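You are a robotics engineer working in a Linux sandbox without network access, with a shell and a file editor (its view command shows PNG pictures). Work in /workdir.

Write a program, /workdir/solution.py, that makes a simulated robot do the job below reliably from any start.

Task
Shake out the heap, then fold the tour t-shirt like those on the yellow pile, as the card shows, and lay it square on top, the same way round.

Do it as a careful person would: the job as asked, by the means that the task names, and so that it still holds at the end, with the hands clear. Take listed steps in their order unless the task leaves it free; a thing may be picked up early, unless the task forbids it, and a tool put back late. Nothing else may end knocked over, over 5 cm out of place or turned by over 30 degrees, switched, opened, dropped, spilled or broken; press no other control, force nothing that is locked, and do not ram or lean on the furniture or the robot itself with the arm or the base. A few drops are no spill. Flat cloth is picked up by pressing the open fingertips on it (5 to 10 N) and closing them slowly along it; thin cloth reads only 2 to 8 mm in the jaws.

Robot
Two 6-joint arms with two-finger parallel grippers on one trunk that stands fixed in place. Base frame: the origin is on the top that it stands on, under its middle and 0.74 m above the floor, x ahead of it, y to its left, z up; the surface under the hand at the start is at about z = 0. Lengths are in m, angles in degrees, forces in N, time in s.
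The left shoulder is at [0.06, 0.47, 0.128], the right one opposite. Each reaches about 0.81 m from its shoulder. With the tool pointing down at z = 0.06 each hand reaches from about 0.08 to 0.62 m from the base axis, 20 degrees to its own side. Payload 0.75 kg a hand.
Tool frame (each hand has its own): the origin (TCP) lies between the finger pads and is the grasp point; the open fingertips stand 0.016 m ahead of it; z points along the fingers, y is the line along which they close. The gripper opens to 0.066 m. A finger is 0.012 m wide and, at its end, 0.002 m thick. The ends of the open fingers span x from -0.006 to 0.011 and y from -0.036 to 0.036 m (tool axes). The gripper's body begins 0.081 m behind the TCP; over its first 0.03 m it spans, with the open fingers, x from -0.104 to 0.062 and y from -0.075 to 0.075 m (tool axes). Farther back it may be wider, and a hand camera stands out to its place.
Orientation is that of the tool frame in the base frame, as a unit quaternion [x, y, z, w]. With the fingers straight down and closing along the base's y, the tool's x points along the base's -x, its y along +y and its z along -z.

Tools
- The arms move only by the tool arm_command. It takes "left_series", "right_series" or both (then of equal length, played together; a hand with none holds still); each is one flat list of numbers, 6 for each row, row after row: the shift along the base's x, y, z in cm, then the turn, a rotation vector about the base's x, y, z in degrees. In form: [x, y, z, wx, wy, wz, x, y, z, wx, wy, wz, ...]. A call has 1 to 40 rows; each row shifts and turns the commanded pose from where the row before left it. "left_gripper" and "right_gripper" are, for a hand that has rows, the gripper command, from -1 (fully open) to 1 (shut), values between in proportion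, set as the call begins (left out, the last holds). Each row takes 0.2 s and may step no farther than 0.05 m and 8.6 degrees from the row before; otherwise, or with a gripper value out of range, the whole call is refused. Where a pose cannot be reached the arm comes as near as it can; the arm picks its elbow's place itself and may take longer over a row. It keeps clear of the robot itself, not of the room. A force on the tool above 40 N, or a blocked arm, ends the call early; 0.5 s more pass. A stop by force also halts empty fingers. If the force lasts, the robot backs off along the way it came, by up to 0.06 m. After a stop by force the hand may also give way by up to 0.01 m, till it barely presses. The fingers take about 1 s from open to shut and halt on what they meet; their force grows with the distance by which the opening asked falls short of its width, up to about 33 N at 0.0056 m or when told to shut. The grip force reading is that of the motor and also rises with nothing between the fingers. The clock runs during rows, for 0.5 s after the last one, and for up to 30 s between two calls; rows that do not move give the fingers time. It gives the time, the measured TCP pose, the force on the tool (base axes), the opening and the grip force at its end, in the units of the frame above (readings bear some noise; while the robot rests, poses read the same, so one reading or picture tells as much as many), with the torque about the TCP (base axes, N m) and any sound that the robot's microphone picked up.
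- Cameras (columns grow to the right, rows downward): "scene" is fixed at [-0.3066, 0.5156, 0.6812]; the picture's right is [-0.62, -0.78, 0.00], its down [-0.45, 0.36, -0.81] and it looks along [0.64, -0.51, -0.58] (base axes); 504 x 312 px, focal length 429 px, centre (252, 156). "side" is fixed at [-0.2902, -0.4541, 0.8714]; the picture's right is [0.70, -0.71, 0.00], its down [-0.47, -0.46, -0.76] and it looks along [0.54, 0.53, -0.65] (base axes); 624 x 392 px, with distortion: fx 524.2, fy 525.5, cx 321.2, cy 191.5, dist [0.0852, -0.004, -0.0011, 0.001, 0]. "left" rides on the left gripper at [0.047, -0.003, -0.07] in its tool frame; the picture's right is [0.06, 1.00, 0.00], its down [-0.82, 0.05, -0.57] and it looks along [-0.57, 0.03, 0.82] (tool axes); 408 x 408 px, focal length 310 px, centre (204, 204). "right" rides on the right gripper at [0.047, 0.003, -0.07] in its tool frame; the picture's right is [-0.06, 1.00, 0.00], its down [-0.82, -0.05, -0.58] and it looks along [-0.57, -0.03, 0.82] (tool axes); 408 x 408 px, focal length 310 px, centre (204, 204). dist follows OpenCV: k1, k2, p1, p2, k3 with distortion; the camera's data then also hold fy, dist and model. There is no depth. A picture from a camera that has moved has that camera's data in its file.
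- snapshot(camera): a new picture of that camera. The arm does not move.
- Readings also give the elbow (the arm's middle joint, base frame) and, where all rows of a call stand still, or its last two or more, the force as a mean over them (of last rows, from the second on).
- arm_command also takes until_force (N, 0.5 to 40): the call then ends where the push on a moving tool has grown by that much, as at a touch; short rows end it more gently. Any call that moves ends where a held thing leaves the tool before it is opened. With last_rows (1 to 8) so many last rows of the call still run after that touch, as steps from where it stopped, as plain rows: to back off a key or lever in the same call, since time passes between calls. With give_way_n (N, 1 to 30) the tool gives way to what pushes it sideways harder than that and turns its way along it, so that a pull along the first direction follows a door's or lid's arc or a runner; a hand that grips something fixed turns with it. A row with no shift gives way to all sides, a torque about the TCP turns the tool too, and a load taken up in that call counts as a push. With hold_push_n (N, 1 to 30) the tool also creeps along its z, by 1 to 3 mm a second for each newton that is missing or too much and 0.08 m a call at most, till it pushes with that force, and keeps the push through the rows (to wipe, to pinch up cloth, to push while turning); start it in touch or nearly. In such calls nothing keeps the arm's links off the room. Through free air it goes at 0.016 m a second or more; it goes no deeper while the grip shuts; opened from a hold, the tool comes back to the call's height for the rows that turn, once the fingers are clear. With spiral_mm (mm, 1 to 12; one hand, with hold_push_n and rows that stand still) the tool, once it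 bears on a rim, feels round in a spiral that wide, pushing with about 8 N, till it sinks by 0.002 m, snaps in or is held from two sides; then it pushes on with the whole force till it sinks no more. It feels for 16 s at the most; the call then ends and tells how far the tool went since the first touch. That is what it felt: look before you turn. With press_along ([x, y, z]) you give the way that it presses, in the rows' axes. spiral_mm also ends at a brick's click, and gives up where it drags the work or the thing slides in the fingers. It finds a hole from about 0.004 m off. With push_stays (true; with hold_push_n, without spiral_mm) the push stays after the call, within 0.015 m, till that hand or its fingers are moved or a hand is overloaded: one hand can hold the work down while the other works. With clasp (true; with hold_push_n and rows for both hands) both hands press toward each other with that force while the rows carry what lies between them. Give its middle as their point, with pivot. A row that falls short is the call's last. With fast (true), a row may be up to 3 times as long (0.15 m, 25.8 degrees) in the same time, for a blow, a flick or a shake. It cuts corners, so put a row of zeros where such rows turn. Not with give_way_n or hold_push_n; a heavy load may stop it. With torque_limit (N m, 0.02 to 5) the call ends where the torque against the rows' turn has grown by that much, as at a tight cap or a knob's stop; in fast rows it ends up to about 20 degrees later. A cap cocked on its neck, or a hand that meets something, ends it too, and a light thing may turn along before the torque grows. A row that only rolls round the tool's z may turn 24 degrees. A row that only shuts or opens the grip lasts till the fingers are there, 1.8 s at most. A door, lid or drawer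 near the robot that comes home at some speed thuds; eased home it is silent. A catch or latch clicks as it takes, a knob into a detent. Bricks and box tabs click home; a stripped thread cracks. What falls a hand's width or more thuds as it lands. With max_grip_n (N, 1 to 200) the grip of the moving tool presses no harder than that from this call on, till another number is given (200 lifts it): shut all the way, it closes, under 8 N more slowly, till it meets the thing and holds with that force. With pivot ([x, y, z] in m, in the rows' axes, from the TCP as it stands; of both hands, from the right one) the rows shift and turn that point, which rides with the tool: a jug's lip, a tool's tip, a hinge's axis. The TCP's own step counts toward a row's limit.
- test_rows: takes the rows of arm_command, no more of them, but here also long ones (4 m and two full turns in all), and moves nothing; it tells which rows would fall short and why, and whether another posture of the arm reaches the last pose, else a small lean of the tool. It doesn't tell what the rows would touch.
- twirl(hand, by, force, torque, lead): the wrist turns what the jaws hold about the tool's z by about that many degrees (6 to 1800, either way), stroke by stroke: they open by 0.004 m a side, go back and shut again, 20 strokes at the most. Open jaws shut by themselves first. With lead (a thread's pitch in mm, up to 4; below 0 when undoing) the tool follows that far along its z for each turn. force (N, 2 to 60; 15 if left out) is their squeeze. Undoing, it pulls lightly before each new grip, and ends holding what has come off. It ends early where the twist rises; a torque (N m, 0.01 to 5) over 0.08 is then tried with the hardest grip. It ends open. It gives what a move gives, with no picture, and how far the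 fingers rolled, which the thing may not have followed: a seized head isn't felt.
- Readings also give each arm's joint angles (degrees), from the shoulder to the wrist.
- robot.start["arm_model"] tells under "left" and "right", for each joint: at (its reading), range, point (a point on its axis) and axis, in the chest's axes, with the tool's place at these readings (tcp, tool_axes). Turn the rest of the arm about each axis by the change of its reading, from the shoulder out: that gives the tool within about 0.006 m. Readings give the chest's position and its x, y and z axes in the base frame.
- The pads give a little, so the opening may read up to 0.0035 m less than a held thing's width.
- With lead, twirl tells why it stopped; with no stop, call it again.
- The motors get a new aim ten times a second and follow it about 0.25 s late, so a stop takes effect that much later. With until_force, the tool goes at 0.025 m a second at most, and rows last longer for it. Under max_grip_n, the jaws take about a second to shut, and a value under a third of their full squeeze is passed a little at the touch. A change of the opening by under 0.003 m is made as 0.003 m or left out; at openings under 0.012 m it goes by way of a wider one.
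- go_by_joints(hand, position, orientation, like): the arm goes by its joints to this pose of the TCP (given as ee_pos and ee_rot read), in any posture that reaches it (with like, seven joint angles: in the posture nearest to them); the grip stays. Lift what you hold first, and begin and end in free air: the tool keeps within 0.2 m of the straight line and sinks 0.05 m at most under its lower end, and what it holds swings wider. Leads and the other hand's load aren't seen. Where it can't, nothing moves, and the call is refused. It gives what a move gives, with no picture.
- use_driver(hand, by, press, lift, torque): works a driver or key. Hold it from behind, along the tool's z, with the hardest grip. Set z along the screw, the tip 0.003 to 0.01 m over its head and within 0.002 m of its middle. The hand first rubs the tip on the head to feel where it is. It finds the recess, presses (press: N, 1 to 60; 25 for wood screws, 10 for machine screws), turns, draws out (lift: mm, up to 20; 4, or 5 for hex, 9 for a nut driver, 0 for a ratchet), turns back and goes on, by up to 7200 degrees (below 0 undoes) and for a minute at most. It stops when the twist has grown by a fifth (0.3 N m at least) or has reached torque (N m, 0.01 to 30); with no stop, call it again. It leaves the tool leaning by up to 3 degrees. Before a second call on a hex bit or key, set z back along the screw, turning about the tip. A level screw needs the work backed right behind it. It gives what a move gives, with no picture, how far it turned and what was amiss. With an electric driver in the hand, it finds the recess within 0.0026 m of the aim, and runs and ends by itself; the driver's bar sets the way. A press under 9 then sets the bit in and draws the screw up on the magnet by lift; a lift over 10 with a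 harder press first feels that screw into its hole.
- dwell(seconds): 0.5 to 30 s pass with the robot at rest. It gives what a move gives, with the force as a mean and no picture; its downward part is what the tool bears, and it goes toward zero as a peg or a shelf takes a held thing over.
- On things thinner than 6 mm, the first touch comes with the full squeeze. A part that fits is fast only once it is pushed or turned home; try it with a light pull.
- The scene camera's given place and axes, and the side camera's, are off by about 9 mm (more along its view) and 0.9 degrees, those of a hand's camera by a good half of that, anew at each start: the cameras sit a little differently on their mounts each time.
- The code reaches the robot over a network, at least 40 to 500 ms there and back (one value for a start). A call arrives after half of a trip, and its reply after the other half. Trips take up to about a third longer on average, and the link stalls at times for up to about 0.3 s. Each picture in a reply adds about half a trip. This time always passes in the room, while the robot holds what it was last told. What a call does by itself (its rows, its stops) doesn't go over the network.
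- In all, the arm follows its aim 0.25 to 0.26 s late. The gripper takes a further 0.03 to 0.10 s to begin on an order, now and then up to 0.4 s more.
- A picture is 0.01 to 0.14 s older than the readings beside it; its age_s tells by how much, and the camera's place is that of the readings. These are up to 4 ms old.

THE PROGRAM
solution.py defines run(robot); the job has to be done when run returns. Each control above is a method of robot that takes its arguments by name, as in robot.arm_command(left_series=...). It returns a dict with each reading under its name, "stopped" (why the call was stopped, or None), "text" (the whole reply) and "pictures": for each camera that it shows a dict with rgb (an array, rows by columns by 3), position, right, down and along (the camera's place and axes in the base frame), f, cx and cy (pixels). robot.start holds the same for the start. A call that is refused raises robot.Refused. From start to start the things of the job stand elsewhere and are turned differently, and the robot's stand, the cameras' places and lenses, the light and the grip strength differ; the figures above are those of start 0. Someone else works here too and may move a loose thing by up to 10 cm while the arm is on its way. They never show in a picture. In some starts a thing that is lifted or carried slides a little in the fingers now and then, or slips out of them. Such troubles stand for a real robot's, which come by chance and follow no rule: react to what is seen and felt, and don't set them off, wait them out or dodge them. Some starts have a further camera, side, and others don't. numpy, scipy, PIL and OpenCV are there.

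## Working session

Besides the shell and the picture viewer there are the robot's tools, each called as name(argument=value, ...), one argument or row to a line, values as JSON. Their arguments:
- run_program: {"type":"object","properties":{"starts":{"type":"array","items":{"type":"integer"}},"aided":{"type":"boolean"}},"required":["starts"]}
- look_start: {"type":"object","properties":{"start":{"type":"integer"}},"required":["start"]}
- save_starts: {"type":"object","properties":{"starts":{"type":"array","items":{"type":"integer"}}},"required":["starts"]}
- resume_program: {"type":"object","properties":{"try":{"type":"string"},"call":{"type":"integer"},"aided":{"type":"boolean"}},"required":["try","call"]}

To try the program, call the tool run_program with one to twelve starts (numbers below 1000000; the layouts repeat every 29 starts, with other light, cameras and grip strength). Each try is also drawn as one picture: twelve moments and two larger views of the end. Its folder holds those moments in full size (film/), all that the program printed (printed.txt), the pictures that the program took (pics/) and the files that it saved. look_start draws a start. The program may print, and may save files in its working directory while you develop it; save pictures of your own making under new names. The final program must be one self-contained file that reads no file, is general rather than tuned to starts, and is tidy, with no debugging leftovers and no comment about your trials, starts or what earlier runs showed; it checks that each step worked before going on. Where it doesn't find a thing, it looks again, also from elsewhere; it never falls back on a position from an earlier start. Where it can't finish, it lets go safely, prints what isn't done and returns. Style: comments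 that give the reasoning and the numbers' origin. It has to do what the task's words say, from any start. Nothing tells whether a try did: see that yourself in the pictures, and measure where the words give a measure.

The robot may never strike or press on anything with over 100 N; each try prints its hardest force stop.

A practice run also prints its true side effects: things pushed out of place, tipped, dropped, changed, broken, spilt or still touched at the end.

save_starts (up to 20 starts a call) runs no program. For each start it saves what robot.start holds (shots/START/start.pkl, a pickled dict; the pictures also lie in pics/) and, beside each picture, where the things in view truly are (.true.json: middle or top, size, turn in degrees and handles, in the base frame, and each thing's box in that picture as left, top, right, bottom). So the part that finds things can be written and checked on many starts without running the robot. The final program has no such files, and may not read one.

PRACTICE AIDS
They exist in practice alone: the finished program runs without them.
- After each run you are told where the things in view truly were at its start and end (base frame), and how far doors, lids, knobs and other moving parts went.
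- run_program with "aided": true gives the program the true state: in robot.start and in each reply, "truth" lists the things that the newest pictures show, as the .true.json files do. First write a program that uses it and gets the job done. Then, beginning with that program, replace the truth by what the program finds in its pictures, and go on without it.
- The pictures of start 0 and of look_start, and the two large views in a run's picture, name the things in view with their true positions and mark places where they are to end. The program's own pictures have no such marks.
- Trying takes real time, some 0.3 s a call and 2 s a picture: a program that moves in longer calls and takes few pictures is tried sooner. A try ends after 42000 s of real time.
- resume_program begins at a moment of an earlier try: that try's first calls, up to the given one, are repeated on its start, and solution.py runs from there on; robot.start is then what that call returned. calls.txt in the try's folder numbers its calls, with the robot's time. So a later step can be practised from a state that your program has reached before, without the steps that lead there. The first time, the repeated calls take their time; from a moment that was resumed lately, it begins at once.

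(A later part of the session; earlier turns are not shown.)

```bash
cd /workdir/src; cat 74_fold.py 76_stack.py 78_run.py
```

```text
# ----------------------------------------------------------------- folding

TAPER = 0.020       # each side is folded in this much more at the hem, where a narrow flap would spring back
SIDE_LOOP = {"right": -0.005, "left": 0.01}   # cloth that a fold's rounding takes up
STRIP_EDGE, BUNDLE_EDGE = 0.005, 0.01       # the heights at which the folded edges are seen
FOLD_LEAN = 45      # fingers that point back lay the cloth that they hold down forward
HEM_SHORT = 0.035   # the hem is laid this far below the collar, which leaves the shoulders bare for the next pinch
HEM_GRIP, HEM_END = 0.026, 0.022        # how far inside the hem it is pinched, and how high it is let go
FOLD_ROOM = 0.018   # carrying the hem over draws the fold this much toward the collar
COLLAR_Y = 0.10     # the right hand can pinch the bundle upright up to here
DRAG_HEIGHT, DRAG_LOSS = 0.2, 0.074     # dragged from so high, the sagging strip spans so much less than its length
WIDTH_SLACK = 0.018     # the card's limit for the size


class Folder:
    """Folds the flat shirt as the card shows: the sides with the sleeves in, then the hem to the collar."""

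    def __init__(self, job):
        self.job, self.arms, self.hands = job, job.arms, job.hands
        self.half = job.table.pile.width / 2 + 0.0025      # the pile's lower shirts stand out a little under the top one

    def half_at(self, v):
        """Half the width that the strip is to have so far from the hem."""
        return self.half - TAPER * (1 - v / 0.455)

    def fold_side(self, guess, side):
        """Take hem corner and sleeve tip, draw them out, and carry them in an arc to their mirror images in the fold."""
        hands, seen = self.hands, Spread(self.job.look(), guess)
        lie = seen.lie
        if min(seen.showing[h, side] for h in HANDS) < 0.2:
            raise Trouble("a corner of the shirt does not show")
        hands.pinch({h: seen.spot(h, side, lie.way) for h in HANDS})
        first, ways, normal = {}, {}, unit((0.455, -TAPER))
        for hand in HANDS:
            # The tip that is seen lies 5 mm inside the pattern's, as the cloth's corners are rounded.
            # One that lies farther in may be slack or tucked under, so it is drawn out part of the way.
            due = 0.6 * (CORNER[hand] - 0.005 * OUTWARD[hand]) + 0.4 * lie.local(seen.tips[hand, side]) * (side, 1)
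            first[hand] = hands.held[hand] + lie.place(due * (side, 1)) - seen.tips[hand, side]
            inner = due - CORNER_GRIP * OUTWARD[hand]
            mirrored = inner - normal * (2 * (inner - (self.half_at(0), 0)) @ normal - SIDE_LOOP[hand])
            ways[hand] = lie.place(mirrored * (side, 1)) - first[hand]
        move = self.arms.move()
        for angle in np.linspace(0, np.pi, 10):
            # A half circle would be 0.5 of the way high; a lower arc leaves slack, so the body is not dragged.
            made = (1 - np.cos(angle)) / 2
            move.to({h: hands.carrying(h, first[h] + made * way, 0.012 + 0.004 * made + 0.36 * length(way) * np.sin(angle),
                                       -2 * made * hands.skew(h, lie.way), -unit(way) * FOLD_LEAN * made)
                     for h, way in ways.items()}, rows=1 if angle else 2)
        move.run()
        hands.check(*HANDS)
        return lie

    def fold_sides(self, lie):
        """The near side goes first: drawing it out takes up what slack the laying has left."""
        near = retried(lambda _: self.fold_side(lie, -1))
        seen = Spread(self.job.look(), near)
        u, v = seen.lie.local(seen.patch.points).T
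        if any(abs(np.min(u[abs(v - at_v) < 0.04], initial=0) + self.half_at(at_v)) > 0.04 for at_v in (0.1, 0.25, 0.4)):
            raise Trouble("the first side is not folded along its line")
        return retried(lambda _: self.fold_side(seen.lie, 1))

    def strip(self, way):
        """The shirt with both sides in; its upper half will show, and its lower half has to fit under that."""
        strip = Oblong(self.job.look(STRIP_EDGE), way)
        spare = 2 * self.half - strip.widths
        if (abs(strip.length - SHIRT_LENGTH) > 0.025 or spare.min() < -WIDTH_SLACK
                or spare[5:].min() > WIDTH_SLACK or spare[5:].max() > 2.5 * WIDTH_SLACK):
            raise Trouble("the sides are not folded to the pile's width")
        return strip

    def collar_goal(self, lie):
        """Where along the strip the collar is to be drawn: toward the right arm, as far as the pile allows."""
        table = self.job.table
        v = SHIRT_LENGTH - (lie.place((0, SHIRT_LENGTH))[1] - COLLAR_Y) / lie.axes[1, 1]
        across = np.linspace(-self.half, self.half, 9)
        while v < SHIRT_LENGTH / 2 and sample(table.space, lie.place(
                np.c_[across, np.full(9, v - (SHIRT_LENGTH + HEM_SHORT) / 2 + FOLD_ROOM)])).min() < 0:
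            v += 0.005
        return v

    def collar_found(self, strip, guess):
        """The middle of the strip's collar end after it has been dragged, as the fixed cameras see it."""
        edge = strip.lie.local(strip.patch.edge) - (0, strip.length)
        end = Outline(edge[edge[:, 1] > -0.08][::2], (strip.patch.normals @ strip.lie.axes)[edge[:, 1] > -0.08][::2])
        patch = self.job.shirt_in(self.job.eyes.snap(*self.job.eyes.fixed), STRIP_EDGE + 0.002)
        found = end.refined(guess, patch)
        return found.origin if end.agreement(found, patch).mean() > 0.2 else guess.origin

    def fold_hem(self, way):
        """Draw the strip back by its hem till the right hand can reach the collar, then fold it in half."""
        hands, strip = self.hands, self.strip(way)
        lie, across = strip.lie, strip.widths[0] / 2 - 0.026
        spots = {h: edge_spot(lie.place((side * across, strip.ends_at(side * across)[0])), lie.way + 180, HEM_GRIP, 0.002)
                 for h, side in zip(HANDS, (-1, 1))}
        hands.pinch(spots)

        def pair(v, z, leans=(0.0, 0.0)):
            return hands.pair(lie.place((0, v)), lie.way + 90, 2 * across, z, leans=leans)

        top = self.collar_goal(lie)
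        back = top - (strip.length - HEM_GRIP) + DRAG_LOSS
        move = self.arms.move().to(pair(0.01, 0.06), CALM).to(pair(0.3 * back, 0.85 * DRAG_HEIGHT), CALM)
        move.to(pair(back, DRAG_HEIGHT), CALM).run()
        hands.check(*HANDS)
        # The dragged strip lies along the line from the hands to the collar, where v begins from now on.
        collar = self.collar_found(strip, Lie(lie.place((0, top)), lie.way))
        lie = Lie(collar, heading(collar - lie.place((0, back))))
        fold, last = -strip.length / 2, -HEM_SHORT - HEM_GRIP
        leans = np.array([backward_lean(h, at(lie.place((side * across, last)), HEM_END), lie.way, FOLD_LEAN)
                          for h, side in zip(HANDS, (-1, 1))])
        move = self.arms.move().to(pair(fold, 0.185), CALM)
        for angle in np.linspace(0, np.pi / 2, 8)[1:]:
            # The powers flatten the quarter circle, which leaves slack, so the fold is not dragged.
            move.to(pair(fold + (last - fold) * np.sin(angle)**1.3, HEM_END + (0.185 - HEM_END) * np.cos(angle)**1.3,
                         leans * np.sin(angle)), rows=1)
        move.run()
        hands.check(*HANDS)
        hands.let_go(sweep=at(0.03 * lie.axes[:, 1], 0))
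        return lie.way
# ---------------------------------------------------------------- stacking

BUNDLE_U = 0.058        # the bundle is held beside the collar, so far from its middle line
HEM_DEPTHS = (0.033, 0.042, 0.026)      # how much of the hem the pinch takes, try by try
BOTH_HALVES = 0.005     # the jaws read up to 4.5 mm on one half of the bundle, and 6 mm or more on both
SHRINK = 0.018          # carrying and laying shorten the bundle by so much
SIZE_SLACK = 0.022      # the task allows 2.5 cm, and an outline is seen to about 3 mm
STACK_END = 0.026       # the fingertips let go so high over the pile, at the middle of the bundle's thickness
TAUT = 0.004            # hands that lean together sag together, so they are sent this much farther apart
# Over the pile the fingers lean toward each other: 20 degrees or more, and the left ones up to 45 to reach so far.
# Cloth that was pinched less slanted than that is twisted toward the middle, which bunches the collar.
SLANT = {"left": -48, "right": 32}


class Stacker:
    """Lays the folded shirt on the pile, and checks how it lies there."""

    def __init__(self, job):
        self.job, self.arms, self.hands = job, job.arms, job.hands
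        self.lifted = False     # whether the shirt has been on its way to the pile

    def lift(self, lie, size, grip):
        """Pinch both halves at the collar end, size from the fold; returns the move that lifts them."""
        hands, pile, hanging = self.hands, self.job.table.pile, size - grip
        opening = np.clip(grip - 0.012, 0.04, FULL_OPENING)
        spots = {h: Step(lie.place((side * BUNDLE_U, hanging)), lie.way, opening, SLANT[h])
                 for h, side in zip(HANDS, (1, -1))}
        hands.pinch(bound_for(spots, {h: pile.lie.place((side * BUNDLE_U, 0.07)) for h, side in zip(HANDS, (-1, 1))}))
        if min(map(self.arms.width, HANDS)) < BOTH_HALVES:
            raise Missed("a hand has only one half of the bundle")
        self.lifted = True
        move = self.arms.move()
        # Going back toward the fold while rising peels the bundle off without dragging it.
        for share, z in ((1.0, 0.05), (0.7, 0.7 * hanging), (0.35, hanging + 0.09)):
            move.to(hands.pair(lie.place((0, share * hanging)), lie.way - 90, 2 * BUNDLE_U, z), CALM)
        return move

    def over_pile(self, v, z, lean=FOLD_LEAN, sags=(0.0, 0.0)):
        pile = self.job.table.pile
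        return self.hands.pair(pile.lie.place((0, v)), pile.lie.way + 90, 2 * BUNDLE_U + TAUT,
                               pile.height + z + np.mean(sags), sags[0] - sags[1], -lean * pile.lie.axes[:, 1], least_apart=20)

    def lay(self, move, hanging):
        """Set the hanging bundle down fold first and go on toward the pile's collar, which brings the print up."""
        # The fold's rounding ends 8 mm beyond the length that hung. Setting it
        # down a little too far back leaves the last bit to be drawn straight.
        fold = 0.008 - self.job.table.pile.length / 2
        first, last = fold - 0.013, fold + hanging
        move.to(self.over_pile(0.08, hanging + 0.06, 0), CALM).to(self.over_pile(first, hanging + 0.04), CALM).run()
        self.hands.check(*HANDS)
        # From hands that are not level the bundle would hang askew.
        sags = [self.arms.sag(h) for h in HANDS]
        move = self.arms.move().to(self.over_pile(first, hanging + 0.04, sags=sags), rows=1).wait(2 * ROW)
        move.to(self.over_pile(first, hanging - 0.015, sags=sags), rows=2)
        for made in np.linspace(0, 1, 9)[1:]:
            z = STACK_END + (hanging - 0.015 - STACK_END) * (1 - made)**0.9
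            move.to(self.over_pile(first + made * (last - first), z, sags=sags), rows=1)
        move.run()
        self.hands.check(*HANDS)
        self.hands.let_go()

    def carry(self, way, depth):
        """Take the bundle from the table to the pile."""
        bundle, pile = Oblong(self.job.look(BUNDLE_EDGE), way), self.job.table.pile
        size = np.mean([bundle.ends_at(side * BUNDLE_U)[1] for side in (1, -1)])
        if max(abs(size - SHRINK - pile.length), abs(bundle.widths.max() - pile.width)) > SIZE_SLACK:
            raise Trouble("the folded shirt is not of the pile's size")
        self.job.check_pile()
        # The hem's place follows from the bundle's length; the fold's rounding takes up 1 cm.
        grip = np.clip(2 * size - SHIRT_LENGTH + 0.01, 0.015, 0.06) + depth
        self.lay(self.lift(bundle.lie, size, grip), size - grip)

    def misses(self):
        """How far the print is from that of the pile, how much higher, and how far each side stands out."""
        pile = self.job.table.pile
        pictures, label = self.job.print_near(pile.lie.origin)
        if label is None:
            raise Trouble("the print does not show on top")
        uv = pile.lie.local(self.job.eyes.top(pictures, (label[2] + pile.height) / 2).cloth_at(label).points)
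        offset = pile.lie.local(label[:2]) - (0, pile.length / 2 - SHIRT_LENGTH + PRINT[1])
        return offset, label[2] - pile.height, np.r_[-uv.min(axis=0), uv.max(axis=0)] - np.tile((pile.width / 2, pile.length / 2), 2)

    def stack(self, way):
        retried(lambda depth: self.carry(way, depth), HEM_DEPTHS)
        self.job.undone = "the shirt is not square on the pile"
        offset, thickness, out = self.misses()
        if max(abs(offset).max(), out.max()) > SIZE_SLACK or thickness > 0.05:
            raise Trouble("the shirt does not lie square on the pile")
# -------------------------------------------------------------- all in turn

MOST_FAILURES = 8


def attempt(job, spreader, stacker, again):
    """Spread, fold and stack the shirt, from wherever it lies."""
    job.hands.put_down()
    job.check_time()
    if job.table is None:
        job.survey()
    # After a failure the shirt may lie on the pile and hide its print.
    elif again and not job.check_pile() and (stacker.lifted or not job.beside_pile(job.overview())):
        job.check_time(JOB_SECONDS)
        stacker.lifted = False
        job.undone = "the shirt is neither spread, folded nor on the pile"
        spreader.stretch(retried(lambda _: spreader.take_back()))
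    stacker.lifted = False
    lie, folder = spreader.spread(), Folder(job)
    job.undone = "the shirt is neither folded nor on the pile"
    way = folder.fold_sides(lie).way
    way = retried(lambda _: folder.fold_hem(way))
    job.undone = "the shirt is not on the pile"
    stacker.stack(way)


def run(robot):
    job = Job(robot)
    spreader, stacker, reason = Spreader(job), Stacker(job), None
    for failures in range(MOST_FAILURES):
        try:
            attempt(job, spreader, stacker, failures > 0)
            reason = None
            break
        except TimeoutError as error:
            reason = error
            break
        # The last three come of outlines that make no sense; the next attempt begins with a new look.
        except (Trouble, robot.Refused, ValueError, IndexError, cv2.error) as error:
            reason = error
    job.hands.put_down()
    job.arms.go(PARK)
    if reason:
        print(f"Not done: {job.undone} ({reason}).")
```

```bash
cd /workdir/src; cat 30_arms.py 40_see.py 50_table.py
```

```text
# -------------------------------------------------------------------- room

class Room:
    """What the arms have to keep clear of: card, pile, table, the cameras' post and each other."""
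    MARGIN, APART = 0.012, 0.02     # from things, and between the arms, of which both may stray
    # Balls (x, y, z, radius in tool axes) that fill the gripper's extents as described.
    GRIPPER = np.array([[0, -0.053, -0.098, 0.022], [0, 0.053, -0.098, 0.022], [0.037, 0, -0.1, 0.025],
                        [-0.078, 0, -0.103, 0.027], [-0.04, 0, -0.108, 0.03], [0, 0, -0.115, 0.037],
                        [0, 0, -0.16, 0.037], [0, -0.035, -0.045, 0.016], [0, 0.035, -0.045, 0.016]])
    # Radii below and above 8 cm; those of an arm's foot take in the margin that the robot keeps from it.
    POST, ARM_FOOT = (0.05, 0.025), (0.118, 0.092)
    # Small steps of a pose that count alike: leaning is preferred to leaving the place.
    STEPS = np.diag([0.0005, 0.0005, 0, 1, 1, 0])[[0, 1, 3, 4]]

    def __init__(self, solid=((9.0, 9.0, 0.0),)):
        self.solid = cKDTree(solid)

    def balls(self, hand, pose):
        axes = axes_of(hand, pose)
        elbow, wrist = links(hand, joints(hand, pose[:3], axes))[:2]
        return (np.vstack([pose[:3] + self.GRIPPER[:, :3] @ axes.T, np.linspace(wrist, elbow, 10)]),
                np.r_[self.GRIPPER[:, 3], np.full(10, 0.035)])

    def gap(self, poses):
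        """The least clearance of one or both arms; the fingertips themselves may touch."""
        balls = {h: self.balls(h, p) for h, p in poses.items()}
        gaps = []
        for hand, (points, radii) in balls.items():
            xy, z = points[:, :2], points[:, 2]
            post = length(xy) - np.where(z < 0.08, *self.POST)
            foot = np.where(z < 0.19, length(xy - SHOULDER[hand][:2]) - np.where(z < 0.08, *self.ARM_FOOT), 1)
            gaps.append((np.min([post, foot, z, self.solid.query(points)[0]], axis=0) - radii).min())
        return min(*gaps, self.between(*balls.values()))

    @staticmethod
    def between(first, second=None):
        return (length(first[0][:, None] - second[0]) - first[1][:, None] - second[1]).min() if second else np.inf

    def cleared(self, poses, movable):
        """The poses, with those of the movable hands leaned and shifted till they are in reach and clear."""
        poses = {h: eased(h, p) if h in movable else p for h, p in poses.items()}
        for _ in range(12):
            gap = self.gap(poses)
            if gap > self.MARGIN - 0.002:
                break
            gains = np.array([[self.gap({**poses, h: eased(h, poses[h] + s)}) - gap for s in self.STEPS]
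                              for h in movable])
            if not gains.any():
                break
            steps = gains * min((self.MARGIN - gap) / (gains**2).sum(), 8 / abs(gains).max())
            poses.update({h: eased(h, poses[h] + s @ self.STEPS) for h, s in zip(movable, steps)})
        return poses


# -------------------------------------------------------------------- arms

ROW = 0.2                           # seconds
PLAIN_ROW, FAST_ROW = (0.049, 8.4), (0.147, 25.0)     # a little under the limits of a row
BRISK, CALM = 0.45, 0.24            # speeds in m/s


class Arms:
    """Both arms, with the poses that they were last sent to, all in true (calibrated) terms."""

    def __init__(self, robot):
        self.robot, self.reply = robot, robot.start
        self.calibration = Calibration(set(robot.start["pictures"]) | set(HANDS))
        self.room = Room()
        self.opening = {h: robot.start[h + "_width"] for h in HANDS}
        self.aim, self.pose, self.adrift, self.stopped = {}, {}, set(), None
        self.take_readings(HANDS)

    def take_readings(self, hands):
        """After a stop the robot aims at where its hands are, and so must the next rows."""
        for hand in hands:
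            self.aim[hand] = (np.array(self.reply[hand + "_ee_pos"], float),
                              Rotation.from_quat(self.reply[hand + "_ee_rot"]).as_matrix())
        self.update_poses()

    def update_poses(self):
        self.pose = {h: pose_of(h, *self.calibration.true_tool(h, *self.aim[h])) for h in HANDS}

    def width(self, hand):
        return self.reply[hand + "_width"]

    def sag(self, hand):
        """How far a hand hangs under its aim: up to 2.5 cm when its arm is stretched out."""
        return self.aim[hand][0][2] - self.reply[hand + "_ee_pos"][2]

    def holds(self, hand):
        """Empty shut jaws read 0, and cloth in them 2 mm or more."""
        return self.opening[hand] == 0 and self.width(hand) > 0.0007

    def move(self):
        return Move(self)

    def go(self, poses, openings=None):
        """Move through free air; after a stop, once more by a higher way."""
        if self.move().to(poses).run(openings):
            self.move().by(UP * 0.1, poses).to(poses).run()

    def rows_for(self, paths, hands):
        """The aims that make the hands follow their paths, the rows between these, and whether they are fast."""
        aims = {h: [self.aim[h]] + [self.calibration.reading_for(h, p[:3], axes_of(h, p)) for p in paths[h][1:]]
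                for h in hands}
        rows = np.array([[np.r_[b[0] - a[0], turn_vector(b[1] @ a[1].T)] for a, b in zip(aim, aim[1:])]
                         for aim in aims.values()])
        steps = np.stack([length(rows[..., :3]), length(rows[..., 3:])], axis=-1).max(axis=0)
        parts = np.maximum(np.ceil((steps / FAST_ROW).max(axis=1)), 1).astype(int)
        rows = np.repeat(rows / parts[:, None], parts, axis=1) * [100, 100, 100, 1, 1, 1]
        calls = [{h + "_series": r[first:first + 40].ravel().round(4).tolist() for h, r in zip(hands, rows)}
                 for first in range(0, rows.shape[1], 40)]
        return aims, calls, bool((steps > PLAIN_ROW).any())

    def in_reach(self, paths, hands):
        """Whether the robot itself finds that it can follow the paths."""
        return "fall short" not in self.robot.test_rows(**self.rows_for(paths, hands)[1][0])["text"]

    def play(self, paths, openings):
        """Run one row for each pose of the paths; returns why the robot stopped, if it did."""
        hands = [h for h in HANDS if h in openings or np.ptp(paths[h], axis=0).any()] or HANDS
        aims, calls, fast = self.rows_for(paths, hands)
        options = {h + "_gripper": 1 - 2 * w / FULL_OPENING for h, w in openings.items()}
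        if fast:
            options["fast"] = True
        for series in calls:
            self.reply = self.robot.arm_command(**series, **options)
            self.opening.update(openings)
            # A row that falls short ends the call for both hands, just as a stop does.
            self.stopped = self.reply["stopped"] or ("out of reach" in self.reply["text"] and "a hand fell short")
            if self.stopped:
                self.adrift.update(hands)
                self.take_readings(hands)
                return self.stopped
        for hand in hands:
            self.aim[hand], self.pose[hand] = aims[hand][-1], paths[hand][-1]
            if hand in self.adrift and self.pose[hand][2] > 0.1:
                self.anchor(hand)
        return None

    def anchor(self, hand):
        """A stop shifts all later rows by what the hand lagged; a move by joints sets the aim right again."""
        pos, axes = self.aim[hand]
        try:
            self.reply = self.robot.go_by_joints(
                hand=hand, position=pos.tolist(), orientation=Rotation.from_matrix(axes).as_quat().tolist(),
                like=np.insert(joints(hand, pos, axes) * SENSE[hand], 2, 0).tolist())
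            self.adrift.discard(hand)
        except self.robot.Refused:
            self.take_readings([hand])


class Move:
    """Legs of a movement of both hands, gathered so that they run without a halt between them."""

    def __init__(self, arms):
        self.arms = arms
        self.paths = {h: [arms.pose[h]] for h in HANDS}
        self.last = dict(arms.pose)

    def to(self, goals, speed=BRISK, rows=None):
        """A straight leg to a pose, or to a point with the fingers as they are, for each hand named."""
        room, named = self.arms.room, list(goals)
        self.last.update({h: np.r_[g, self.last[h][len(g):]] for h, g in goals.items()})
        first = {h: path[-1] for h, path in self.paths.items()}
        final = room.cleared({**first, **{h: self.last[h] for h in named}}, named)
        steps = {h: final[h] - first[h] for h in HANDS}
        if rows is None:
            rows = max(int(np.ceil(max(length(s[:3]) / (speed * ROW), length(s[3:]) / 21, 0.1)))
                       for s in steps.values())
        for k in range(1, rows + 1):
            poses = room.cleared({h: first[h] + steps[h] * k / rows for h in HANDS}, named)
            for hand in HANDS:
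                self.paths[hand].append(poses[hand])
        return self

    def straight(self, goals, rows):
        """A leg to poses that are known to be in reach and clear, which are kept to exactly."""
        for hand, path in self.paths.items():
            path += list(np.linspace(path[-1], goals.get(hand, path[-1]), rows + 1)[1:])
        self.last.update(goals)
        return self

    def by(self, shift, hands=HANDS, speed=BRISK, rows=None):
        return self.to({h: self.last[h][:3] + shift for h in hands}, speed, rows)

    def wait(self, seconds):
        for path in self.paths.values():
            path += [path[-1]] * round(seconds / ROW)
        return self

    def in_reach(self):
        return self.arms.in_reach(self.paths, HANDS)

    def run(self, openings=None):
        return self.arms.play(self.paths, openings or {})


def fingertips(axes, opening):
    """The corners of both fingers' ends, from the TCP."""
    return np.array([[x, y * opening / 2, TIP] for x in (-0.004, 0.008) for y in (-1, 1)]) @ axes.T


def touching(hand, point, axes, opening):
    """The pose with the middle between the fingertips over a point and the lowest of them at its height."""
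    tips = fingertips(axes, opening)
    return pose_of(hand, point - at(tips.mean(axis=0), tips[:, 2].min()), axes)


def raised(pose, height):
    return pose + [0, 0, height, 0, 0, 0]


def viewing(hand, point, target, roll):
    """The pose at point, near the roll given, that shows the target just clear of the fingertips."""
    offset, camera = MOUNT[hand]
    axes = axes_of(hand, place(point, roll=roll))
    for _ in range(3):
        sight = unit(target - point - axes @ offset)
        axes = turn(np.degrees(np.cross(axes @ camera @ unit((0, -0.2, 1)), sight))) @ axes
    pose = pose_of(hand, point, axes)
    pose[5] = roll
    return pose
# ------------------------------------------------------------------ seeing

GRID = map_xy(np.indices(MAP_SHAPE)[::-1].transpose(1, 2, 0))     # table coordinates of all map cells
NORMAL_WEIGHT = 0.015     # when outlines are compared, 10 degrees between them count as 2.6 mm


def yellowness(rgb):
    """Log of green over blue, which shade leaves alone: grey 0, wood near 0.4, the shirts over 0.7."""
    soft = blur(rgb, 0.7) + 6
    return np.log(soft[..., 1] / soft[..., 2])


def polygon(corners):
    mask = np.zeros(MAP_SHAPE, np.uint8)
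    cv2.fillPoly(mask, [np.round(map_cell(corners) * 16).astype(np.int32)], 1, shift=4)
    return mask > 0


def patches(mask):
    """The connected parts of a mask with their holes filled, largest first."""
    outlines = cv2.findContours(mask.astype(np.uint8), cv2.RETR_EXTERNAL, cv2.CHAIN_APPROX_NONE)[0]
    return [cv2.drawContours(np.zeros(mask.shape, np.uint8), [c], 0, 1, -1) > 0
            for c in sorted(outlines, key=cv2.contourArea, reverse=True)[:6] if cv2.contourArea(c) > 12]


def area(mask):
    return mask.sum() * CELL**2


def distance_to(mask):
    return cv2.distanceTransform((~mask).astype(np.uint8), cv2.DIST_L2, 5) * CELL


def sample(image, xy):
    """A map's values at table points."""
    cells = np.clip(np.round(map_cell(xy)).astype(int), 0, np.subtract(MAP_SHAPE[::-1], 1))
    return image[cells[..., 1], cells[..., 0]]


class Eyes:
    """Takes pictures and tells cloth from wood in them."""

    def __init__(self, arms):
        self.arms = arms
        self.fixed = [n for n in arms.robot.start["pictures"] if n not in HANDS]
        self.wood = {}

    def snap(self, *names):
        shots = [Picture(n, self.arms.robot.snapshot(camera=n)["pictures"][n]) for n in names]
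        return [self.arms.calibration.correct(p) for p in shots]

    def learn_wood(self, pictures):
        """Each camera has its own colour cast: take the commonest tint within the arms' reach."""
        near = length(GRID - (0.3, 0.0)) < 0.33
        for name in {p.name for p in pictures}:
            tints = np.concatenate([p.on_map(yellowness(p.rgb))[near] for p in pictures if p.name == name])
            counts, edges = np.histogram(tints, np.arange(0.24, 0.6, 0.02))
            self.wood[name] = edges[counts.argmax()] + 0.01

    def excess(self, picture):
        return yellowness(picture.rgb) - self.wood[picture.name]

    def top(self, pictures, z=0.003):
        return Top([(p, self.excess(p)) for p in pictures], z)

    def prints(self, picture, z):
        """Pixels of the round prints in a picture: holes in the yellow that are 8 cm across."""
        outlines, nesting = cv2.findContours((self.excess(picture) > 0.1).astype(np.uint8),
                                             cv2.RETR_CCOMP, cv2.CHAIN_APPROX_NONE)
        found = []
        for k, outline in enumerate(outlines):
            if nesting[0, k, 3] >= 0 and len(outline) > 30:
                rim = picture.on_plane(outline[:, 0], UP * z)[:, :2].astype(np.float32)
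                centre, radius = cv2.minEnclosingCircle(rim)
                if 0.03 < radius < 0.055 and cv2.contourArea(rim) > 0.65 * np.pi * radius**2:
                    moments = cv2.moments(rim)
                    found.append(picture.project(at((moments["m10"], moments["m01"]), 0) / moments["m00"] + UP * z))
        return found


class Top:
    """The table from above, put together from pictures as if all in them lay at the height z."""

    def __init__(self, views, z):
        total, tint = np.full(MAP_SHAPE, 1e-6, np.float32), np.zeros(MAP_SHAPE, np.float32)
        self.rgb = np.zeros(MAP_SHAPE + (3,), np.float32)
        self.bare = np.zeros(MAP_SHAPE, bool)
        for picture, excess in views:
            # Robot, card and print are greyer than wood; their blurred rims would pass for wood.
            clear = picture.on_map(shrink(excess > -0.11, 3).astype(np.float32), z) > 0.99
            here = picture.on_map(excess, z)
            self.bare |= clear & (here < 0.1)
            # The steepest view counts by far the most, as it shifts raised cloth the least.
            weight = clear * np.exp(-5 * length(GRID - picture.pos[:2]) / picture.pos[2]).astype(np.float32)
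            total += weight
            tint += weight * here
            self.rgb += weight[..., None] * picture.on_map(picture.rgb, z)
        self.seen = total > 2e-6
        self.rgb /= total[..., None]
        self.bare = grow(shrink(self.bare, 1), 1)
        self.yellow = (tint / total > 0.19) & ~self.bare     # halfway between wood and cloth

    def cloth_at(self, xy):
        for mask in patches(self.yellow):
            if sample(mask, xy):
                return Patch(mask, self)
        raise Trouble("no cloth is seen round the print")


class Patch:
    """A piece of cloth seen from above: its mask, and its outline with the outward normals."""

    def __init__(self, mask, top):
        self.mask, self.top = mask, top
        found = cv2.findContours(mask.astype(np.uint8), cv2.RETR_EXTERNAL, cv2.CHAIN_APPROX_NONE)[0]
        cells = max(found, key=len)[:, 0]
        self.outline = map_xy(cells)
        normals = unit(sample(np.dstack(np.gradient(blur(mask, 2))), self.outline))
        # Where something hides the cloth, the mask's outline is not the cloth's edge.
        true = sample(grow(top.bare, 3), self.outline)
        self.edge, self.normals = (self.outline + normals * CELL / 2)[true], normals[true]
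        self.points = GRID[mask]
        self.centre = self.points.mean(axis=0)
        self.search = cKDTree(np.c_[self.edge, NORMAL_WEIGHT * self.normals])

    def tip_toward(self, direction, near=None, within=np.inf):
        """The point that sticks out farthest in a direction, of those near a place."""
        points = self.outline if near is None else self.outline[length(self.outline - near) < within]
        return points[np.argmax(points @ direction)] if len(points) else None

    def farthest_from(self, xy):
        return self.outline[np.argmax(length(self.outline - xy))]

    def nearest_to(self, xy):
        return self.outline[np.argmin(length(self.outline - xy))]

    def outward_at(self, tip):
        """The heading in which a corner points."""
        near = length(self.points - tip)
        return heading(tip - self.points[near < near.min() + 0.05].mean(axis=0))

    def squareness(self, tip):
        """1 for a square corner, less for a bunched or a blunt one; its rounded tip makes 90 degrees look like 98."""
        ring = np.array([toward(a) for a in range(0, 360, 4)])
        angles = np.array([4 * sample(self.mask, tip + r * ring).sum() for r in (0.025, 0.05)])
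        return (np.minimum(angles, 98) / np.maximum(angles, 98)).min()


class Lie:
    """How a flat thing lies: its origin and the heading of its v axis; u runs to the right of v."""

    def __init__(self, origin, way):
        self.origin, self.way = np.asarray(origin, float), way
        self.axes = rz(way - 90)[:2, :2]

    def place(self, uv):
        return self.origin + np.asarray(uv) @ self.axes.T

    def local(self, xy):
        return (np.asarray(xy) - self.origin) @ self.axes


class Outline:
    """Points of a flat thing's edge with their outward normals, in its own axes."""

    def __init__(self, points, normals):
        self.points, self.normals = np.array(points), np.array(normals)

    def misses(self, lie, patch):
        """For each point of the outline, how far the nearest edge point is, and which it is."""
        return patch.search.query(np.c_[lie.place(self.points), NORMAL_WEIGHT * self.normals @ lie.axes.T])

    def agreement(self, lie, patch):
        """For each point of the outline, from 0 to 1 how well the patch's edge follows it."""
        return np.exp(-(self.misses(lie, patch)[0] / 0.008)**2)

    def refined(self, lie, patch, tolerances=(0.02, 0.014, 0.01, 0.01, 0.008, 0.008)):
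        """The lie, moved step by step onto the parts of the edge that are near."""
        for tolerance in tolerances:
            miss, nearest = self.misses(lie, patch)
            weight = np.exp(-(miss / tolerance)**2)
            slopes = np.c_[self.normals, (self.points[:, ::-1] * (-1, 1) * self.normals).sum(axis=1)]
            off = ((lie.local(patch.edge[nearest]) - self.points) * self.normals).sum(axis=1)
            step = np.linalg.solve(slopes.T * weight @ slopes + np.diag([1, 1, 0.02]), slopes.T * weight @ off)
            lie = Lie(lie.place(step[:2]), lie.way + np.degrees(step[2]))
        return lie


class Shape(Outline):
    """A symmetric outline, given by the corners of its right half from the bottom up."""
    SPACING = 0.005

    def __init__(self, half):
        self.corners = np.vstack([half, np.array(half)[::-1] * (-1, 1)])
        points, normals, telling = [], [], []
        for a, b in zip(self.corners, np.roll(self.corners, -1, axis=0)):
            n = max(round(length(b - a) / self.SPACING), 1)
            points += [a + (b - a) * (k + 0.5) / n for k in range(n)]
            normals += [unit((b - a)[::-1] * (1, -1))] * n
            telling += [min(np.sqrt(20 / n), 1)] * n      # any fold could pass for a long straight side
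        super().__init__(points, normals)
        self.telling = np.array(telling)

    def matched(self, lie, patch, weights=1.0):
        """The length of outline that the patch's edge follows."""
        return (weights * self.agreement(lie, patch)).sum() * self.SPACING

    def likeness(self, lie, patch):
        """What speaks for a lie, less what speaks against it: a part folded over stays inside the outline."""
        outside = distance_to(polygon(lie.place(self.corners)))[patch.mask]
        return self.matched(lie, patch, self.telling) - 15 * area(outside > 0.012) - 1.5 * outside.max()

    def fitted(self, patch, ways):
        """The lie, of about these headings, that matches most of the edge.

        Each edge point votes for where the shape's middle would be if it were
        a point of the shape with the same normal.
        """
        middle, found = self.points.mean(axis=0), []
        points, normals = patch.edge[::3], patch.normals[::3]
        bins = np.arange(-0.24, 0.241, 0.008)
        for way in ways:
            axes = Lie((0, 0), way).axes
            i, j = np.nonzero(normals @ axes @ self.normals.T > 0.97)
            votes = points[i] - (self.points[j] - middle) @ axes.T - patch.centre
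            counts = blur(np.histogram2d(*votes.T, bins=(bins, bins), weights=self.telling[j])[0], 0.7)
            peak = bins[list(np.unravel_index(counts.argmax(), counts.shape))] + 0.004
            found.append((counts.max(), Lie(patch.centre + peak - axes @ middle, way)))
        best = [self.refined(lie, patch) for _, lie in sorted(found, key=lambda f: -f[0])[:30]]
        return max(best, key=lambda lie: self.likeness(lie, patch))


class Oblong:
    """A folded shirt seen from above, measured along its own middle line; its origin is its lower end."""

    def __init__(self, patch, way):
        self.patch, self.lie = patch, Lie(patch.centre, way)
        for _ in range(3):
            u, v = self.lie.local(patch.points).T
            low, high = np.percentile(v, (0.3, 99.7))
            self.length = high - low + CELL
            # The ends are left out: the corners of hem and shoulders are rounded or slant.
            self.stations = np.linspace(0.1, 0.9, 9) * (self.length - 0.04) + 0.02
            sides = np.array([np.percentile(u[abs(v - low - s) < 0.008], (0, 100)) for s in self.stations])
            slope, middle = np.polyfit(self.stations, sides.mean(axis=1), 1)
            self.lie = Lie(self.lie.place((middle, low - CELL / 2)), self.lie.way - np.degrees(np.arctan(slope)))
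        self.widths = sides[:, 1] - sides[:, 0] + CELL

    def ends_at(self, across):
        """Where the cloth begins and ends along a line that lies so far from the middle line."""
        u, v = self.lie.local(self.patch.points).T
        near = abs(u - across)
        return np.percentile(v[near < near.min() + 0.008], (0, 100)) + (-CELL / 2, CELL / 2)
# ---------------------------------------------------------- shirt and table

# The flat shirt in metres, as measured from above: u across from the middle, v up from the hem.
HEM, SLEEVE, SEAM = np.array([0.168, 0.0]), np.array([0.271, 0.365]), np.array([0.165, 0.437])
SHIRT_LENGTH = 0.472
COLLAR = [(0.063, SHIRT_LENGTH), (0.025, 0.459)]
SHIRT = Shape([HEM, (0.168, 0.285), (0.218, 0.272), SLEEVE, SEAM, *COLLAR])
PRINT = np.array([0.0, 0.318])


class Pile:
    """The folded shirts: how the top one lies (v toward its collar), its size and its height."""

    def __init__(self, eyes, pictures):
        self.label = self.find_label(eyes, pictures)
        if self.label is None:
            raise Trouble("the pile's print is not seen")
        self.height = self.label[2]
        patch = eyes.top(pictures, self.height).cloth_at(self.label)
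        centre, sides, angle = cv2.minAreaRect(patch.outline.astype(np.float32))
        # The print sits toward the fold, away from the collar.
        quarter = max(range(4), key=lambda k: toward(angle + 90 * k) @ (centre - self.label[:2]))
        self.length, self.width = sides[quarter % 2], sides[1 - quarter % 2]
        # The corners are rounded, so the sides lie some 3 mm inside the rectangle round them.
        u, v = self.width / 2 - 0.004, self.length / 2 - 0.003
        self.lie = Shape([(u, -v), (u, v)]).refined(Lie(centre, angle + 90 * quarter), patch)

    @staticmethod
    def find_label(eyes, pictures):
        """The point, 1.5 to 12 cm above the table, at which most sight lines to a print meet, or None."""
        lines = [(p.pos, unit(p.rays(pixel))) for p in pictures for pixel in eyes.prints(p, 0.04)]
        origins, rays = np.reshape(lines, (-1, 2, 3)).transpose(1, 0, 2)
        across = np.eye(3) - rays[:, :, None] * rays[:, None]

        def meeting(used):
            return np.linalg.solve(across[used].sum(axis=0), np.einsum("kij,kj->i", across[used], origins[used]))

        points = [meeting([i, j]) for i in range(len(rays)) for j in range(i) if rays[i] @ rays[j] < 0.98]
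        groups = [length(np.einsum("kij,kj->ki", across, p - origins)) < 0.005 for p in points if 0.015 < p[2] < 0.12]
        return meeting(max(groups, key=sum)) if max(map(sum, groups), default=0) > 1 else None

    def mask(self, margin):
        return polygon(self.lie.place(np.array([[1, 1], [1, -1], [-1, -1], [-1, 1]])
                                      * (self.width / 2 + margin, self.length / 2 + margin)))


class Table:
    """Where the table is free, and the place on it at which the shirt can lie flat."""

    def __init__(self, pile, top):
        self.pile, self.top = pile, top
        free = top.seen.copy()
        for mask in patches(top.yellow):
            free |= mask
        free = shrink(grow(free, 6), 4) & ~pile.mask(0.006)
        self.space = distance_to(~free) - distance_to(free)
        # What hides the wood beyond the work area is the card, which leans back by 20 degrees.
        card = ~free & ~pile.mask(0.02) & (GRID[..., 0] > 0.4) & (abs(GRID[..., 1]) < 0.4)
        foot = GRID[::4, ::4][card[::4, ::4]]
        self.room = Room([at(p + (0.34 * z, 0), z) for z in np.arange(0, 0.28, 0.018) for p in foot]
                         + [at(p, pile.height) for p in GRID[::4, ::4][pile.mask(0)[::4, ::4]]])
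        self.spare, self.layout = self.find_layout()

    def find_layout(self):
        """The room to spare round the flat shirt, and its place.

        The hem goes toward the right arm, which has to reach its corners, the sleeves to the left arm.
        """
        cloth = np.vstack([SHIRT.points[::2], np.mgrid[-0.1:0.11:0.05, 0.05:0.41:0.05].reshape(2, -1).T])
        origins = np.mgrid[0.16:0.36:0.005, -0.12:0.1:0.005].reshape(2, -1).T
        found = []
        for way in range(74, 107, 4):
            points = origins[:, None] + Lie((0, 0), way).place(cloth)
            spare = sample(self.space, points).min(axis=1)
            # Within 14 cm of its own shoulder the left hand could not take the near sleeve.
            sleeves = origins + Lie((0, 0), way).place(SLEEVE * (-1, 1))
            spare = np.minimum(spare, length(sleeves - SHOULDER["left"][:2]) - 0.14)
            worth = np.minimum(spare, 0.025) + 0.2 * np.minimum(spare, 0.05) - 0.1 * origins[:, 1] - abs(way - 92) / 3000
            found.append((worth.max(), spare[worth.argmax()], Lie(origins[worth.argmax()], way)))
        return max(found, key=lambda f: f[0])[1:]
```

```bash
cd /workdir/dev; cat goG.py; cat build.py; cat r54.py; cat r55.py; cat /workdir/src/10_kin.py | sed -n 1,200p
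```

```text
LANES={}
def mm(x): return (np.asarray(x)*1e3).round().astype(int).tolist()
def after(cls,name,fn,before=None):
    f=getattr(cls,name)
    def w(s,*a,**k):
        if before: before(s,*a)
        r=f(s,*a,**k)
        if fn: fn(s,r,*a)
        return r
    setattr(cls,name,w)
def watch(J,R):
    """notes and extra pictures"""
    H,A,E=J.hands,J.arms,J.eyes; pinch,let_go=H.pinch,H.let_go; J.stage='spread'; J.why=0; tr=lambda:R.truth.get('tour t-shirt')
    def stage(n): return lambda *a:setattr(J,'stage',n if isinstance(n,str) else n(*a))
    def pinch2(spots):
        if J.why: R.note('say',J.why); J.why=0
        R.note('spots',spots={h:vars(s) for h,s in spots.items()})
        try: pinch(spots)
        finally: R.note('pinch',w={h:A.width(h) for h in spots},pose=dict(A.pose))
        if J.stage in('hem','stack','mend'): E.snap(*spots)
    def let_go2(hs=HANDS,sweep=None):
        if any(A.holds(h) for h in HANDS):
            R.note('release',w={h:A.width(h) for h in HANDS},pose=dict(A.pose))
            if J.stage in('hem','stack','mend'): E.snap(*HANDS,*E.fixed)
        let_go(hs,sweep)
    H.pinch,H.let_go=pinch2,let_go2
    def looked(s,r,*a):
        if J.fresh:
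            if J.stage!='spread': E.snap(*E.fixed)
            R.note('look',J.stage,truth=tr())
    after(Job,'overview',looked,lambda s,*a:setattr(J,'fresh',J.last_look[0] is not A.reply))
    after(Job,'look_past_right_hand',lambda *a:R.note('look','keep',truth=tr()))
    after(Calibration,'fit',lambda s,r,*a:setattr(J,'fit',r))
    def surveyed(*a):
        p=J.table.pile; R.note('cal',fit=J.fit,errors=A.calibration.errors,wood=E.wood)
        R.note('pile',origin=p.lie.origin,way=p.lie.way,size=(p.width,p.length,p.height),label=p.label,layout=(J.table.layout.origin,J.table.layout.way),truth=dict(R.truth),space=J.table.space.astype(np.float16))
    after(Job,'survey',surveyed)
    after(Job,'print_near',lambda s,r,*a:R.note('label',label=r[1],n=len(r[0])))
    after(Job,'check_pile',lambda s,r:R.note('say','pile%d'%r))
    after(Spread,'__init__',lambda s,*a:R.note('spread',matched=s.matched,rec=s.recognised,up=s.face_up,lie=(s.lie.origin,s.lie.way),area=area(s.patch.mask),showing=s.showing,flat=s.roughness()<1,rough=s.roughness()))
    after(Oblong,'__init__',lambda s,*a:(R.note('lie',lie=(s.lie.origin,s.lie.way),size=s.length,widths=s.widths),R.note('say','O%d%s'%(s.length*1e3,mm(s.widths[::4])))))
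    for k in('by_a_side','by_a_sleeve','by_a_tip','take_back'): after(Spreader,k,None,lambda *a,k=k:setattr(J,'why',k[5:]))
    after(Spreader,'trail',lambda s,r,*a:(R.note('look','trail',truth=tr(),held=s.laid[0]),R.note('say','%d'%(1e3*length(r.inner-s.laid[0])))))
    after(Folder,'fold_side',stage(lambda s,r,g,side:'side%d'%side))
    after(Folder,'strip',stage('hem'))
    after(Folder,'collar_found',lambda s,r,st,g:(R.note('look','drag',truth=tr(),pose=dict(A.pose),collar=r,guess=g.origin),R.note('say','c%s'%mm(g.local(r)))))
    after(Stacker,'lift',None,stage('stack'))
    after(Spreader,'lay_by_ends',None,lambda s:R.note('say','ENDS'))
    cs=cuff_faces_right
    def cs2(patch,frame):
        u,v=frame.local(patch.points).T; reach=np.array([np.max(-u[abs(v-s)<.004],initial=0) for s in np.arange(-.23,.201,.005)]); st=(reach[10:]-reach[:-10])*(np.maximum(reach[10:],reach[:-10])>.21)
        r=cs(patch,frame); R.note('say','%s%d/%d'%('A' if r else 'B',st.max()*1e3,st.min()*1e3)); return r
    globals()['cuff_faces_right']=cs2
    after(Arms,'in_reach',lambda s,r,*a:r or R.note('say','nr'))
    J.hung=0
    def hung(*a):
        if J.hung: J.hung=0; E.snap(*E.fixed); R.note('look','hang',truth=tr(),pose=dict(A.pose),w={h:A.width(h) for h in HANDS})
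    after(Stacker,'lay',None,lambda *a:setattr(J,'hung',1)); after(Hands,'check',hung)
    f=Stacker.misses
    def measured(s):
        try:
            r=f(s); R.note('say','off%s th%d out%s'%(mm(r[0]),r[1]*1e3,mm(r[2]))); return r
        finally:
            E.snap(*E.fixed); R.note('look','laid',truth=tr(),all=dict(R.truth)); t=tr()
            if t: R.note('say','top%d'%(1e3*(t['top_z']-J.table.pile.height)))
    Stacker.misses=measured
def job(R):
    J=Job(R); watch(J,R); S,K=Spreader(J),Stacker(J)
    for n in range(8):
        try: attempt(J,S,K,n>0); R.note('say','DONE'); J.hands.put_down(); J.arms.go(PARK); return
        except TimeoutError as x: R.note('say','END '+str(x)); return
        except (Trouble,R.Refused,ValueError,IndexError,cv2.error) as x:
            import traceback
            R.note('trouble',text=str(x),tb=traceback.format_exc()); J.stage='spread'
def run(robot):
    import traceback
    cv2.setNumThreads(1)
    R=Logged(robot); R.until=time.time()+250*60; V=LANES.get(int(os.getcwd().split('start')[-1].split('_')[0]),{}); globals().update(V); R.note('variant',V=V)
    try: job(R)
    except Exception: R.note('error',text=traceback.format_exc())
# usage: build.py runfile  -> solution.py (dev build)
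import glob,sys
s=''.join(open(f).read()+'\n\n' for f in sorted(glob.glob('/workdir/src/[1-8]*.py')))
s+=open('/workdir/dev/logged.py').read()+''.join(open('/workdir/dev/'+f).read() for f in sys.argv[1:])
s='import os\nos.environ.setdefault("OPENBLAS_NUM_THREADS","1")\n'+s
open('/workdir/solution.py','w').write(s); compile(s,'s','exec')
from r45 import *
S=[]
for r in('022','024'):
  for n in lanes(r):
    G=L(n,r); P=[]; cur=False
    for k,t,w,a,rep in G:
        if k=='note' and a[0]=='cal': C=Calibration(rep['errors']); C.errors=rep['errors']; wood=rep['wood']
        if k=='note' and a[0]=='pile': pl=rep
        if k=='note' and a[0]=='look' and a[1]=='hang': cur=True
        if k=='note' and a[0]=='release': P=[]
        if k=='snapshot' and cur and a['camera']=='right': P.append(C.correct(Picture('right',rep['pictures']['right'])))
        if k=='note' and a[0]=='label': label=rep['label']
        if k=='note' and a[0]=='look' and a[1]=='laid' and cur:
            S.append(dict(n=n,t=t,P=[p for p in P if p.pos[2]>.25],label=label,tr=rep['truth'],pl={k:v for k,v in pl.items() if k!='space'},wood=wood)); cur=False
pickle.dump([dict(s,P=[vars(p) for p in s['P']]) for s in S],open('/tmp/laid.pkl','wb')); print([(s['n'],len(s['P'])) for s in S])
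from lib import *
def load():
    S=pickle.load(open('/tmp/laid.pkl','rb'))
    for s in S:
        P=[]
        for v in s['P']: p=Picture.__new__(Picture); vars(p).update(v); P.append(p)
        s['P']=P
    return S
def relief(P,lie,half,zs,cell=.002,win=4):
    shape=(round(2*half[1]/cell),round(2*half[0]/cell)); sc=[]
    G=[]
    for p in P:
        g=np.log(p.rgb[...,:2].mean(axis=2)+5); G.append(blur(g,.7)-blur(g,3))
    for z in zs:
        a,b=[p.onto(g,at(lie.place((-half[0],half[1])),z),at(cell*lie.axes[:,0],0),at(-cell*lie.axes[:,1],0),shape) for p,g in zip(P,G)][:2]
        a,b=[x/np.sqrt(blur(x*x,2)+1e-5) for x in(a,b)]
        sc.append(blur(a*b,win))
    sc=np.array(sc); return zs[sc.argmax(0)],sc.max(0)
if __name__=='__main__':
    ims=[]
    for s in load():
        l=Lie(s['pl']['origin'],s['pl']['way']); H=s['pl']['size'][2]; z,c=relief(s['P'],l,(.12,.14),H+np.arange(-.01,.09,.002))
        im=cv2.applyColorMap(((z-H+.01)*2550).clip(0,255).astype(np.uint8),cv2.COLORMAP_TURBO); im[c<.25]=0
        rgb=s['P'][0].onto(s['P'][0].rgb,at(l.place((-.12,.14)),H+.035),at(.001*l.axes[:,0],0),at(-.001*l.axes[:,1],0),(280,240))[...,::-1]
        im=np.vstack([rgb,cv2.resize(im,(240,280),interpolation=0)]); cv2.putText(im,'%d top%d lab%d'%(s['n'],(s['tr']['top_z']-H)*1e3,(s['label'][2]-H)*1e3),(3,16),0,.6,(255,255,255),2); ims.append(im)
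    mont(ims,'/workdir/view/a.jpg',7,560)
import itertools

import cv2
import numpy as np
from scipy.spatial import cKDTree
from scipy.spatial.transform import Rotation

HANDS = ("left", "right")
OTHER = {"left": "right", "right": "left"}
UP = np.array([0.0, 0.0, 1.0])


class Trouble(Exception):
    """A step did not have the effect that it should have had."""


class Missed(Trouble):
    """A pinch did not take what it was meant to; the shirt still lies as it lay."""


def retried(step, choices=range(3)):
    """Run a step with one choice after the other, as long as its pinch misses."""
    for choice in choices[:-1]:
        try:
            return step(choice)
        except Missed:
            continue
    return step(choices[-1])


# ---------------------------------------------------------------- geometry

def rx(deg):
    c, s = np.cos(np.radians(deg)), np.sin(np.radians(deg))
    return np.array([[1, 0, 0], [0, c, -s], [0, s, c]])


def ry(deg):
    c, s = np.cos(np.radians(deg)), np.sin(np.radians(deg))
    return np.array([[c, 0, s], [0, 1, 0], [-s, 0, c]])


def rz(deg):
    c, s = np.cos(np.radians(deg)), np.sin(np.radians(deg))
    return np.array([[c, -s, 0], [s, c, 0], [0, 0, 1]])


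def turn(vector):
    """Rotation matrix of a rotation vector in degrees."""
    return cv2.Rodrigues(np.radians(np.asarray(vector, float)))[0]


def turn_vector(matrix):
    return Rotation.from_matrix(matrix).as_rotvec(degrees=True)


def unit(v):
    v = np.asarray(v, float)
    return v / np.maximum(np.linalg.norm(v, axis=-1, keepdims=True), 1e-12)


def length(v):
    return np.linalg.norm(v, axis=-1)


def heading(v):
    return np.degrees(np.arctan2(v[1], v[0]))


def toward(deg):
    return rz(deg)[:2, 0]


def wrap(deg):
    return (deg + 180) % 360 - 180


def at(xy, z):
    return np.array([xy[0], xy[1], z], float)


# -------------------------------------------------------------- kinematics
# Link lengths, the upper arm's crank angle and the joint ranges are those of
# robot.start["arm_model"], less its third joint, which is locked. The elbow folds
# to 153 degrees only, and the wrist's pitch is cut by the 5 degrees that it may be off.

SHOULDER = {"left": np.array([0.06, 0.47, 0.128]), "right": np.array([0.06, -0.47, 0.128])}
UPPER_ARM, FOREARM, HAND, CRANK = 0.3059, 0.300, 0.1997, 11.25
JOINT_LOW = np.array([-175.0, -104, 2, -175, -105, -175])
JOINT_HIGH = np.array([175.0, 70, 153, 175, 121, 175])
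SENSE = {"left": np.array([-1, 1, 1, -1, 1, -1]), "right": np.ones(6)}      # of the joints' readings
FLANGE = np.array([[0.0, 0, 1], [0, 1, 0], [-1, 0, 0]])
TIP = 0.016          # the fingertips stand this far ahead of the TCP
FULL_OPENING = 0.066


def links(hand, q):
    """Elbow, wrist, TCP and tool axes at the joint angles q (right-handed on both arms)."""
    fore = rz(q[0]) @ ry(q[1] + q[2] - 90)
    elbow = SHOULDER[hand] + rz(q[0]) @ ry(q[1] + CRANK)[:, 2] * UPPER_ARM
    wrist = elbow + fore[:, 0] * FOREARM
    axes = fore @ rx(q[3]) @ ry(q[4]) @ rx(q[5]) @ FLANGE
    return elbow, wrist, wrist + axes[:, 2] * HAND, axes


def joints(hand, pos, axes):
    """Joint angles for a pose, elbow up and wrist bent forward; beyond reach, the arm is straight."""
    w = pos - axes[:, 2] * HAND - SHOULDER[hand]
    d = np.clip(length(w), 0.05, UPPER_ARM + FOREARM - 1e-6)
    raised = np.arccos((UPPER_ARM**2 + d * d - FOREARM**2) / (2 * UPPER_ARM * d))
    shoulder = np.degrees(np.arctan2(length(w[:2]), w[2]) - raised) - CRANK
    elbow = np.degrees(np.arccos((d * d - UPPER_ARM**2 - FOREARM**2) / (2 * UPPER_ARM * FOREARM))) + CRANK
    m = (rz(heading(w)) @ ry(shoulder + elbow - 90)).T @ axes @ FLANGE.T
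    wrist = [np.arctan2(m[1, 0], -m[2, 0]), np.arccos(np.clip(m[0, 0], -1, 1)), np.arctan2(m[0, 1], m[0, 2])]
    return np.array([heading(w), shoulder, elbow, *np.degrees(wrist)])


# A pose is [x, y, z, out, side, roll]: the TCP, how far the fingers lean from straight down
# (away from the shoulder, and to the left of that) and their roll; at roll 0 they close across
# the arm's own upright plane. Straight lines between such poses never wind the wrist up.

DOWN = ry(90) @ FLANGE
WRIST_REACH = UPPER_ARM + FOREARM - 0.018     # a quite straight elbow follows badly
WRIST_NEAR = 0.216      # with the elbow folded to 3 degrees from its stop


def place(point, out=0.0, side=0.0, roll=0.0):
    return np.r_[point, out, side, roll].astype(float)


def bearing(hand, point):
    return heading(np.asarray(point)[:2] - SHOULDER[hand][:2])


def axes_of(hand, pose):
    return rz(bearing(hand, pose)) @ turn((pose[4], -pose[3], 0)) @ DOWN @ rz(pose[5])


def pose_of(hand, pos, axes):
    local = rz(-bearing(hand, pos)) @ axes
    lean = unit(np.cross(-UP, local[:, 2])) * np.degrees(np.arccos(np.clip(-local[2, 2], -1, 1)))
    return place(pos, -lean[1], lean[0], heading((DOWN.T @ turn(-lean) @ local)[:, 0]))


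def beyond(hand, pose, count=6):
    """How far a pose is out of reach in metres; a degree past the range of the first joints counts 1 mm."""
    axes = axes_of(hand, pose)
    q = joints(hand, pose[:3], axes)
    past = np.maximum(JOINT_LOW + 3 - q, q - JOINT_HIGH + 3)[:count].max()
    return max(length(pose[:3] - axes[:, 2] * HAND - SHOULDER[hand]) - WRIST_REACH, past / 1000, 0)


def cramped(hand, pose):
    """Whether the fingers point out so far that the wrist is too near the shoulder, or nearly straight."""
    axes, outward = axes_of(hand, pose), pose[:3] - SHOULDER[hand]
    wrist, q = outward - axes[:, 2] * HAND, joints(hand, pose[:3], axes)
    return length(wrist) < WRIST_NEAR or wrist[:2] @ unit(outward[:2]) < 0.055 or q[4] * np.cos(np.radians(q[3])) < 18


def eased(hand, pose):
    """The pose, leaning as much out or in as its place calls for, rolled within range, or else drawn in."""
    pose = np.array(pose, float)
    while beyond(hand, pose, 5) > 0 and not cramped(hand, pose):
        pose[3] += 1
    while cramped(hand, pose) and pose[3] > -50:
        pose[3] -= 1
    rolled = pose[5] + wrap(joints(hand, pose[:3], axes_of(hand, pose))[5] - pose[5])
    pose[5] += np.clip(rolled, -170, 170) - rolled
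    for _ in range(25):
        if beyond(hand, pose, 5) == 0:
            break
        pose[:3] -= 0.004 * unit(pose[:3] - axes_of(hand, pose)[:, 2] * HAND - SHOULDER[hand])
    return pose
```

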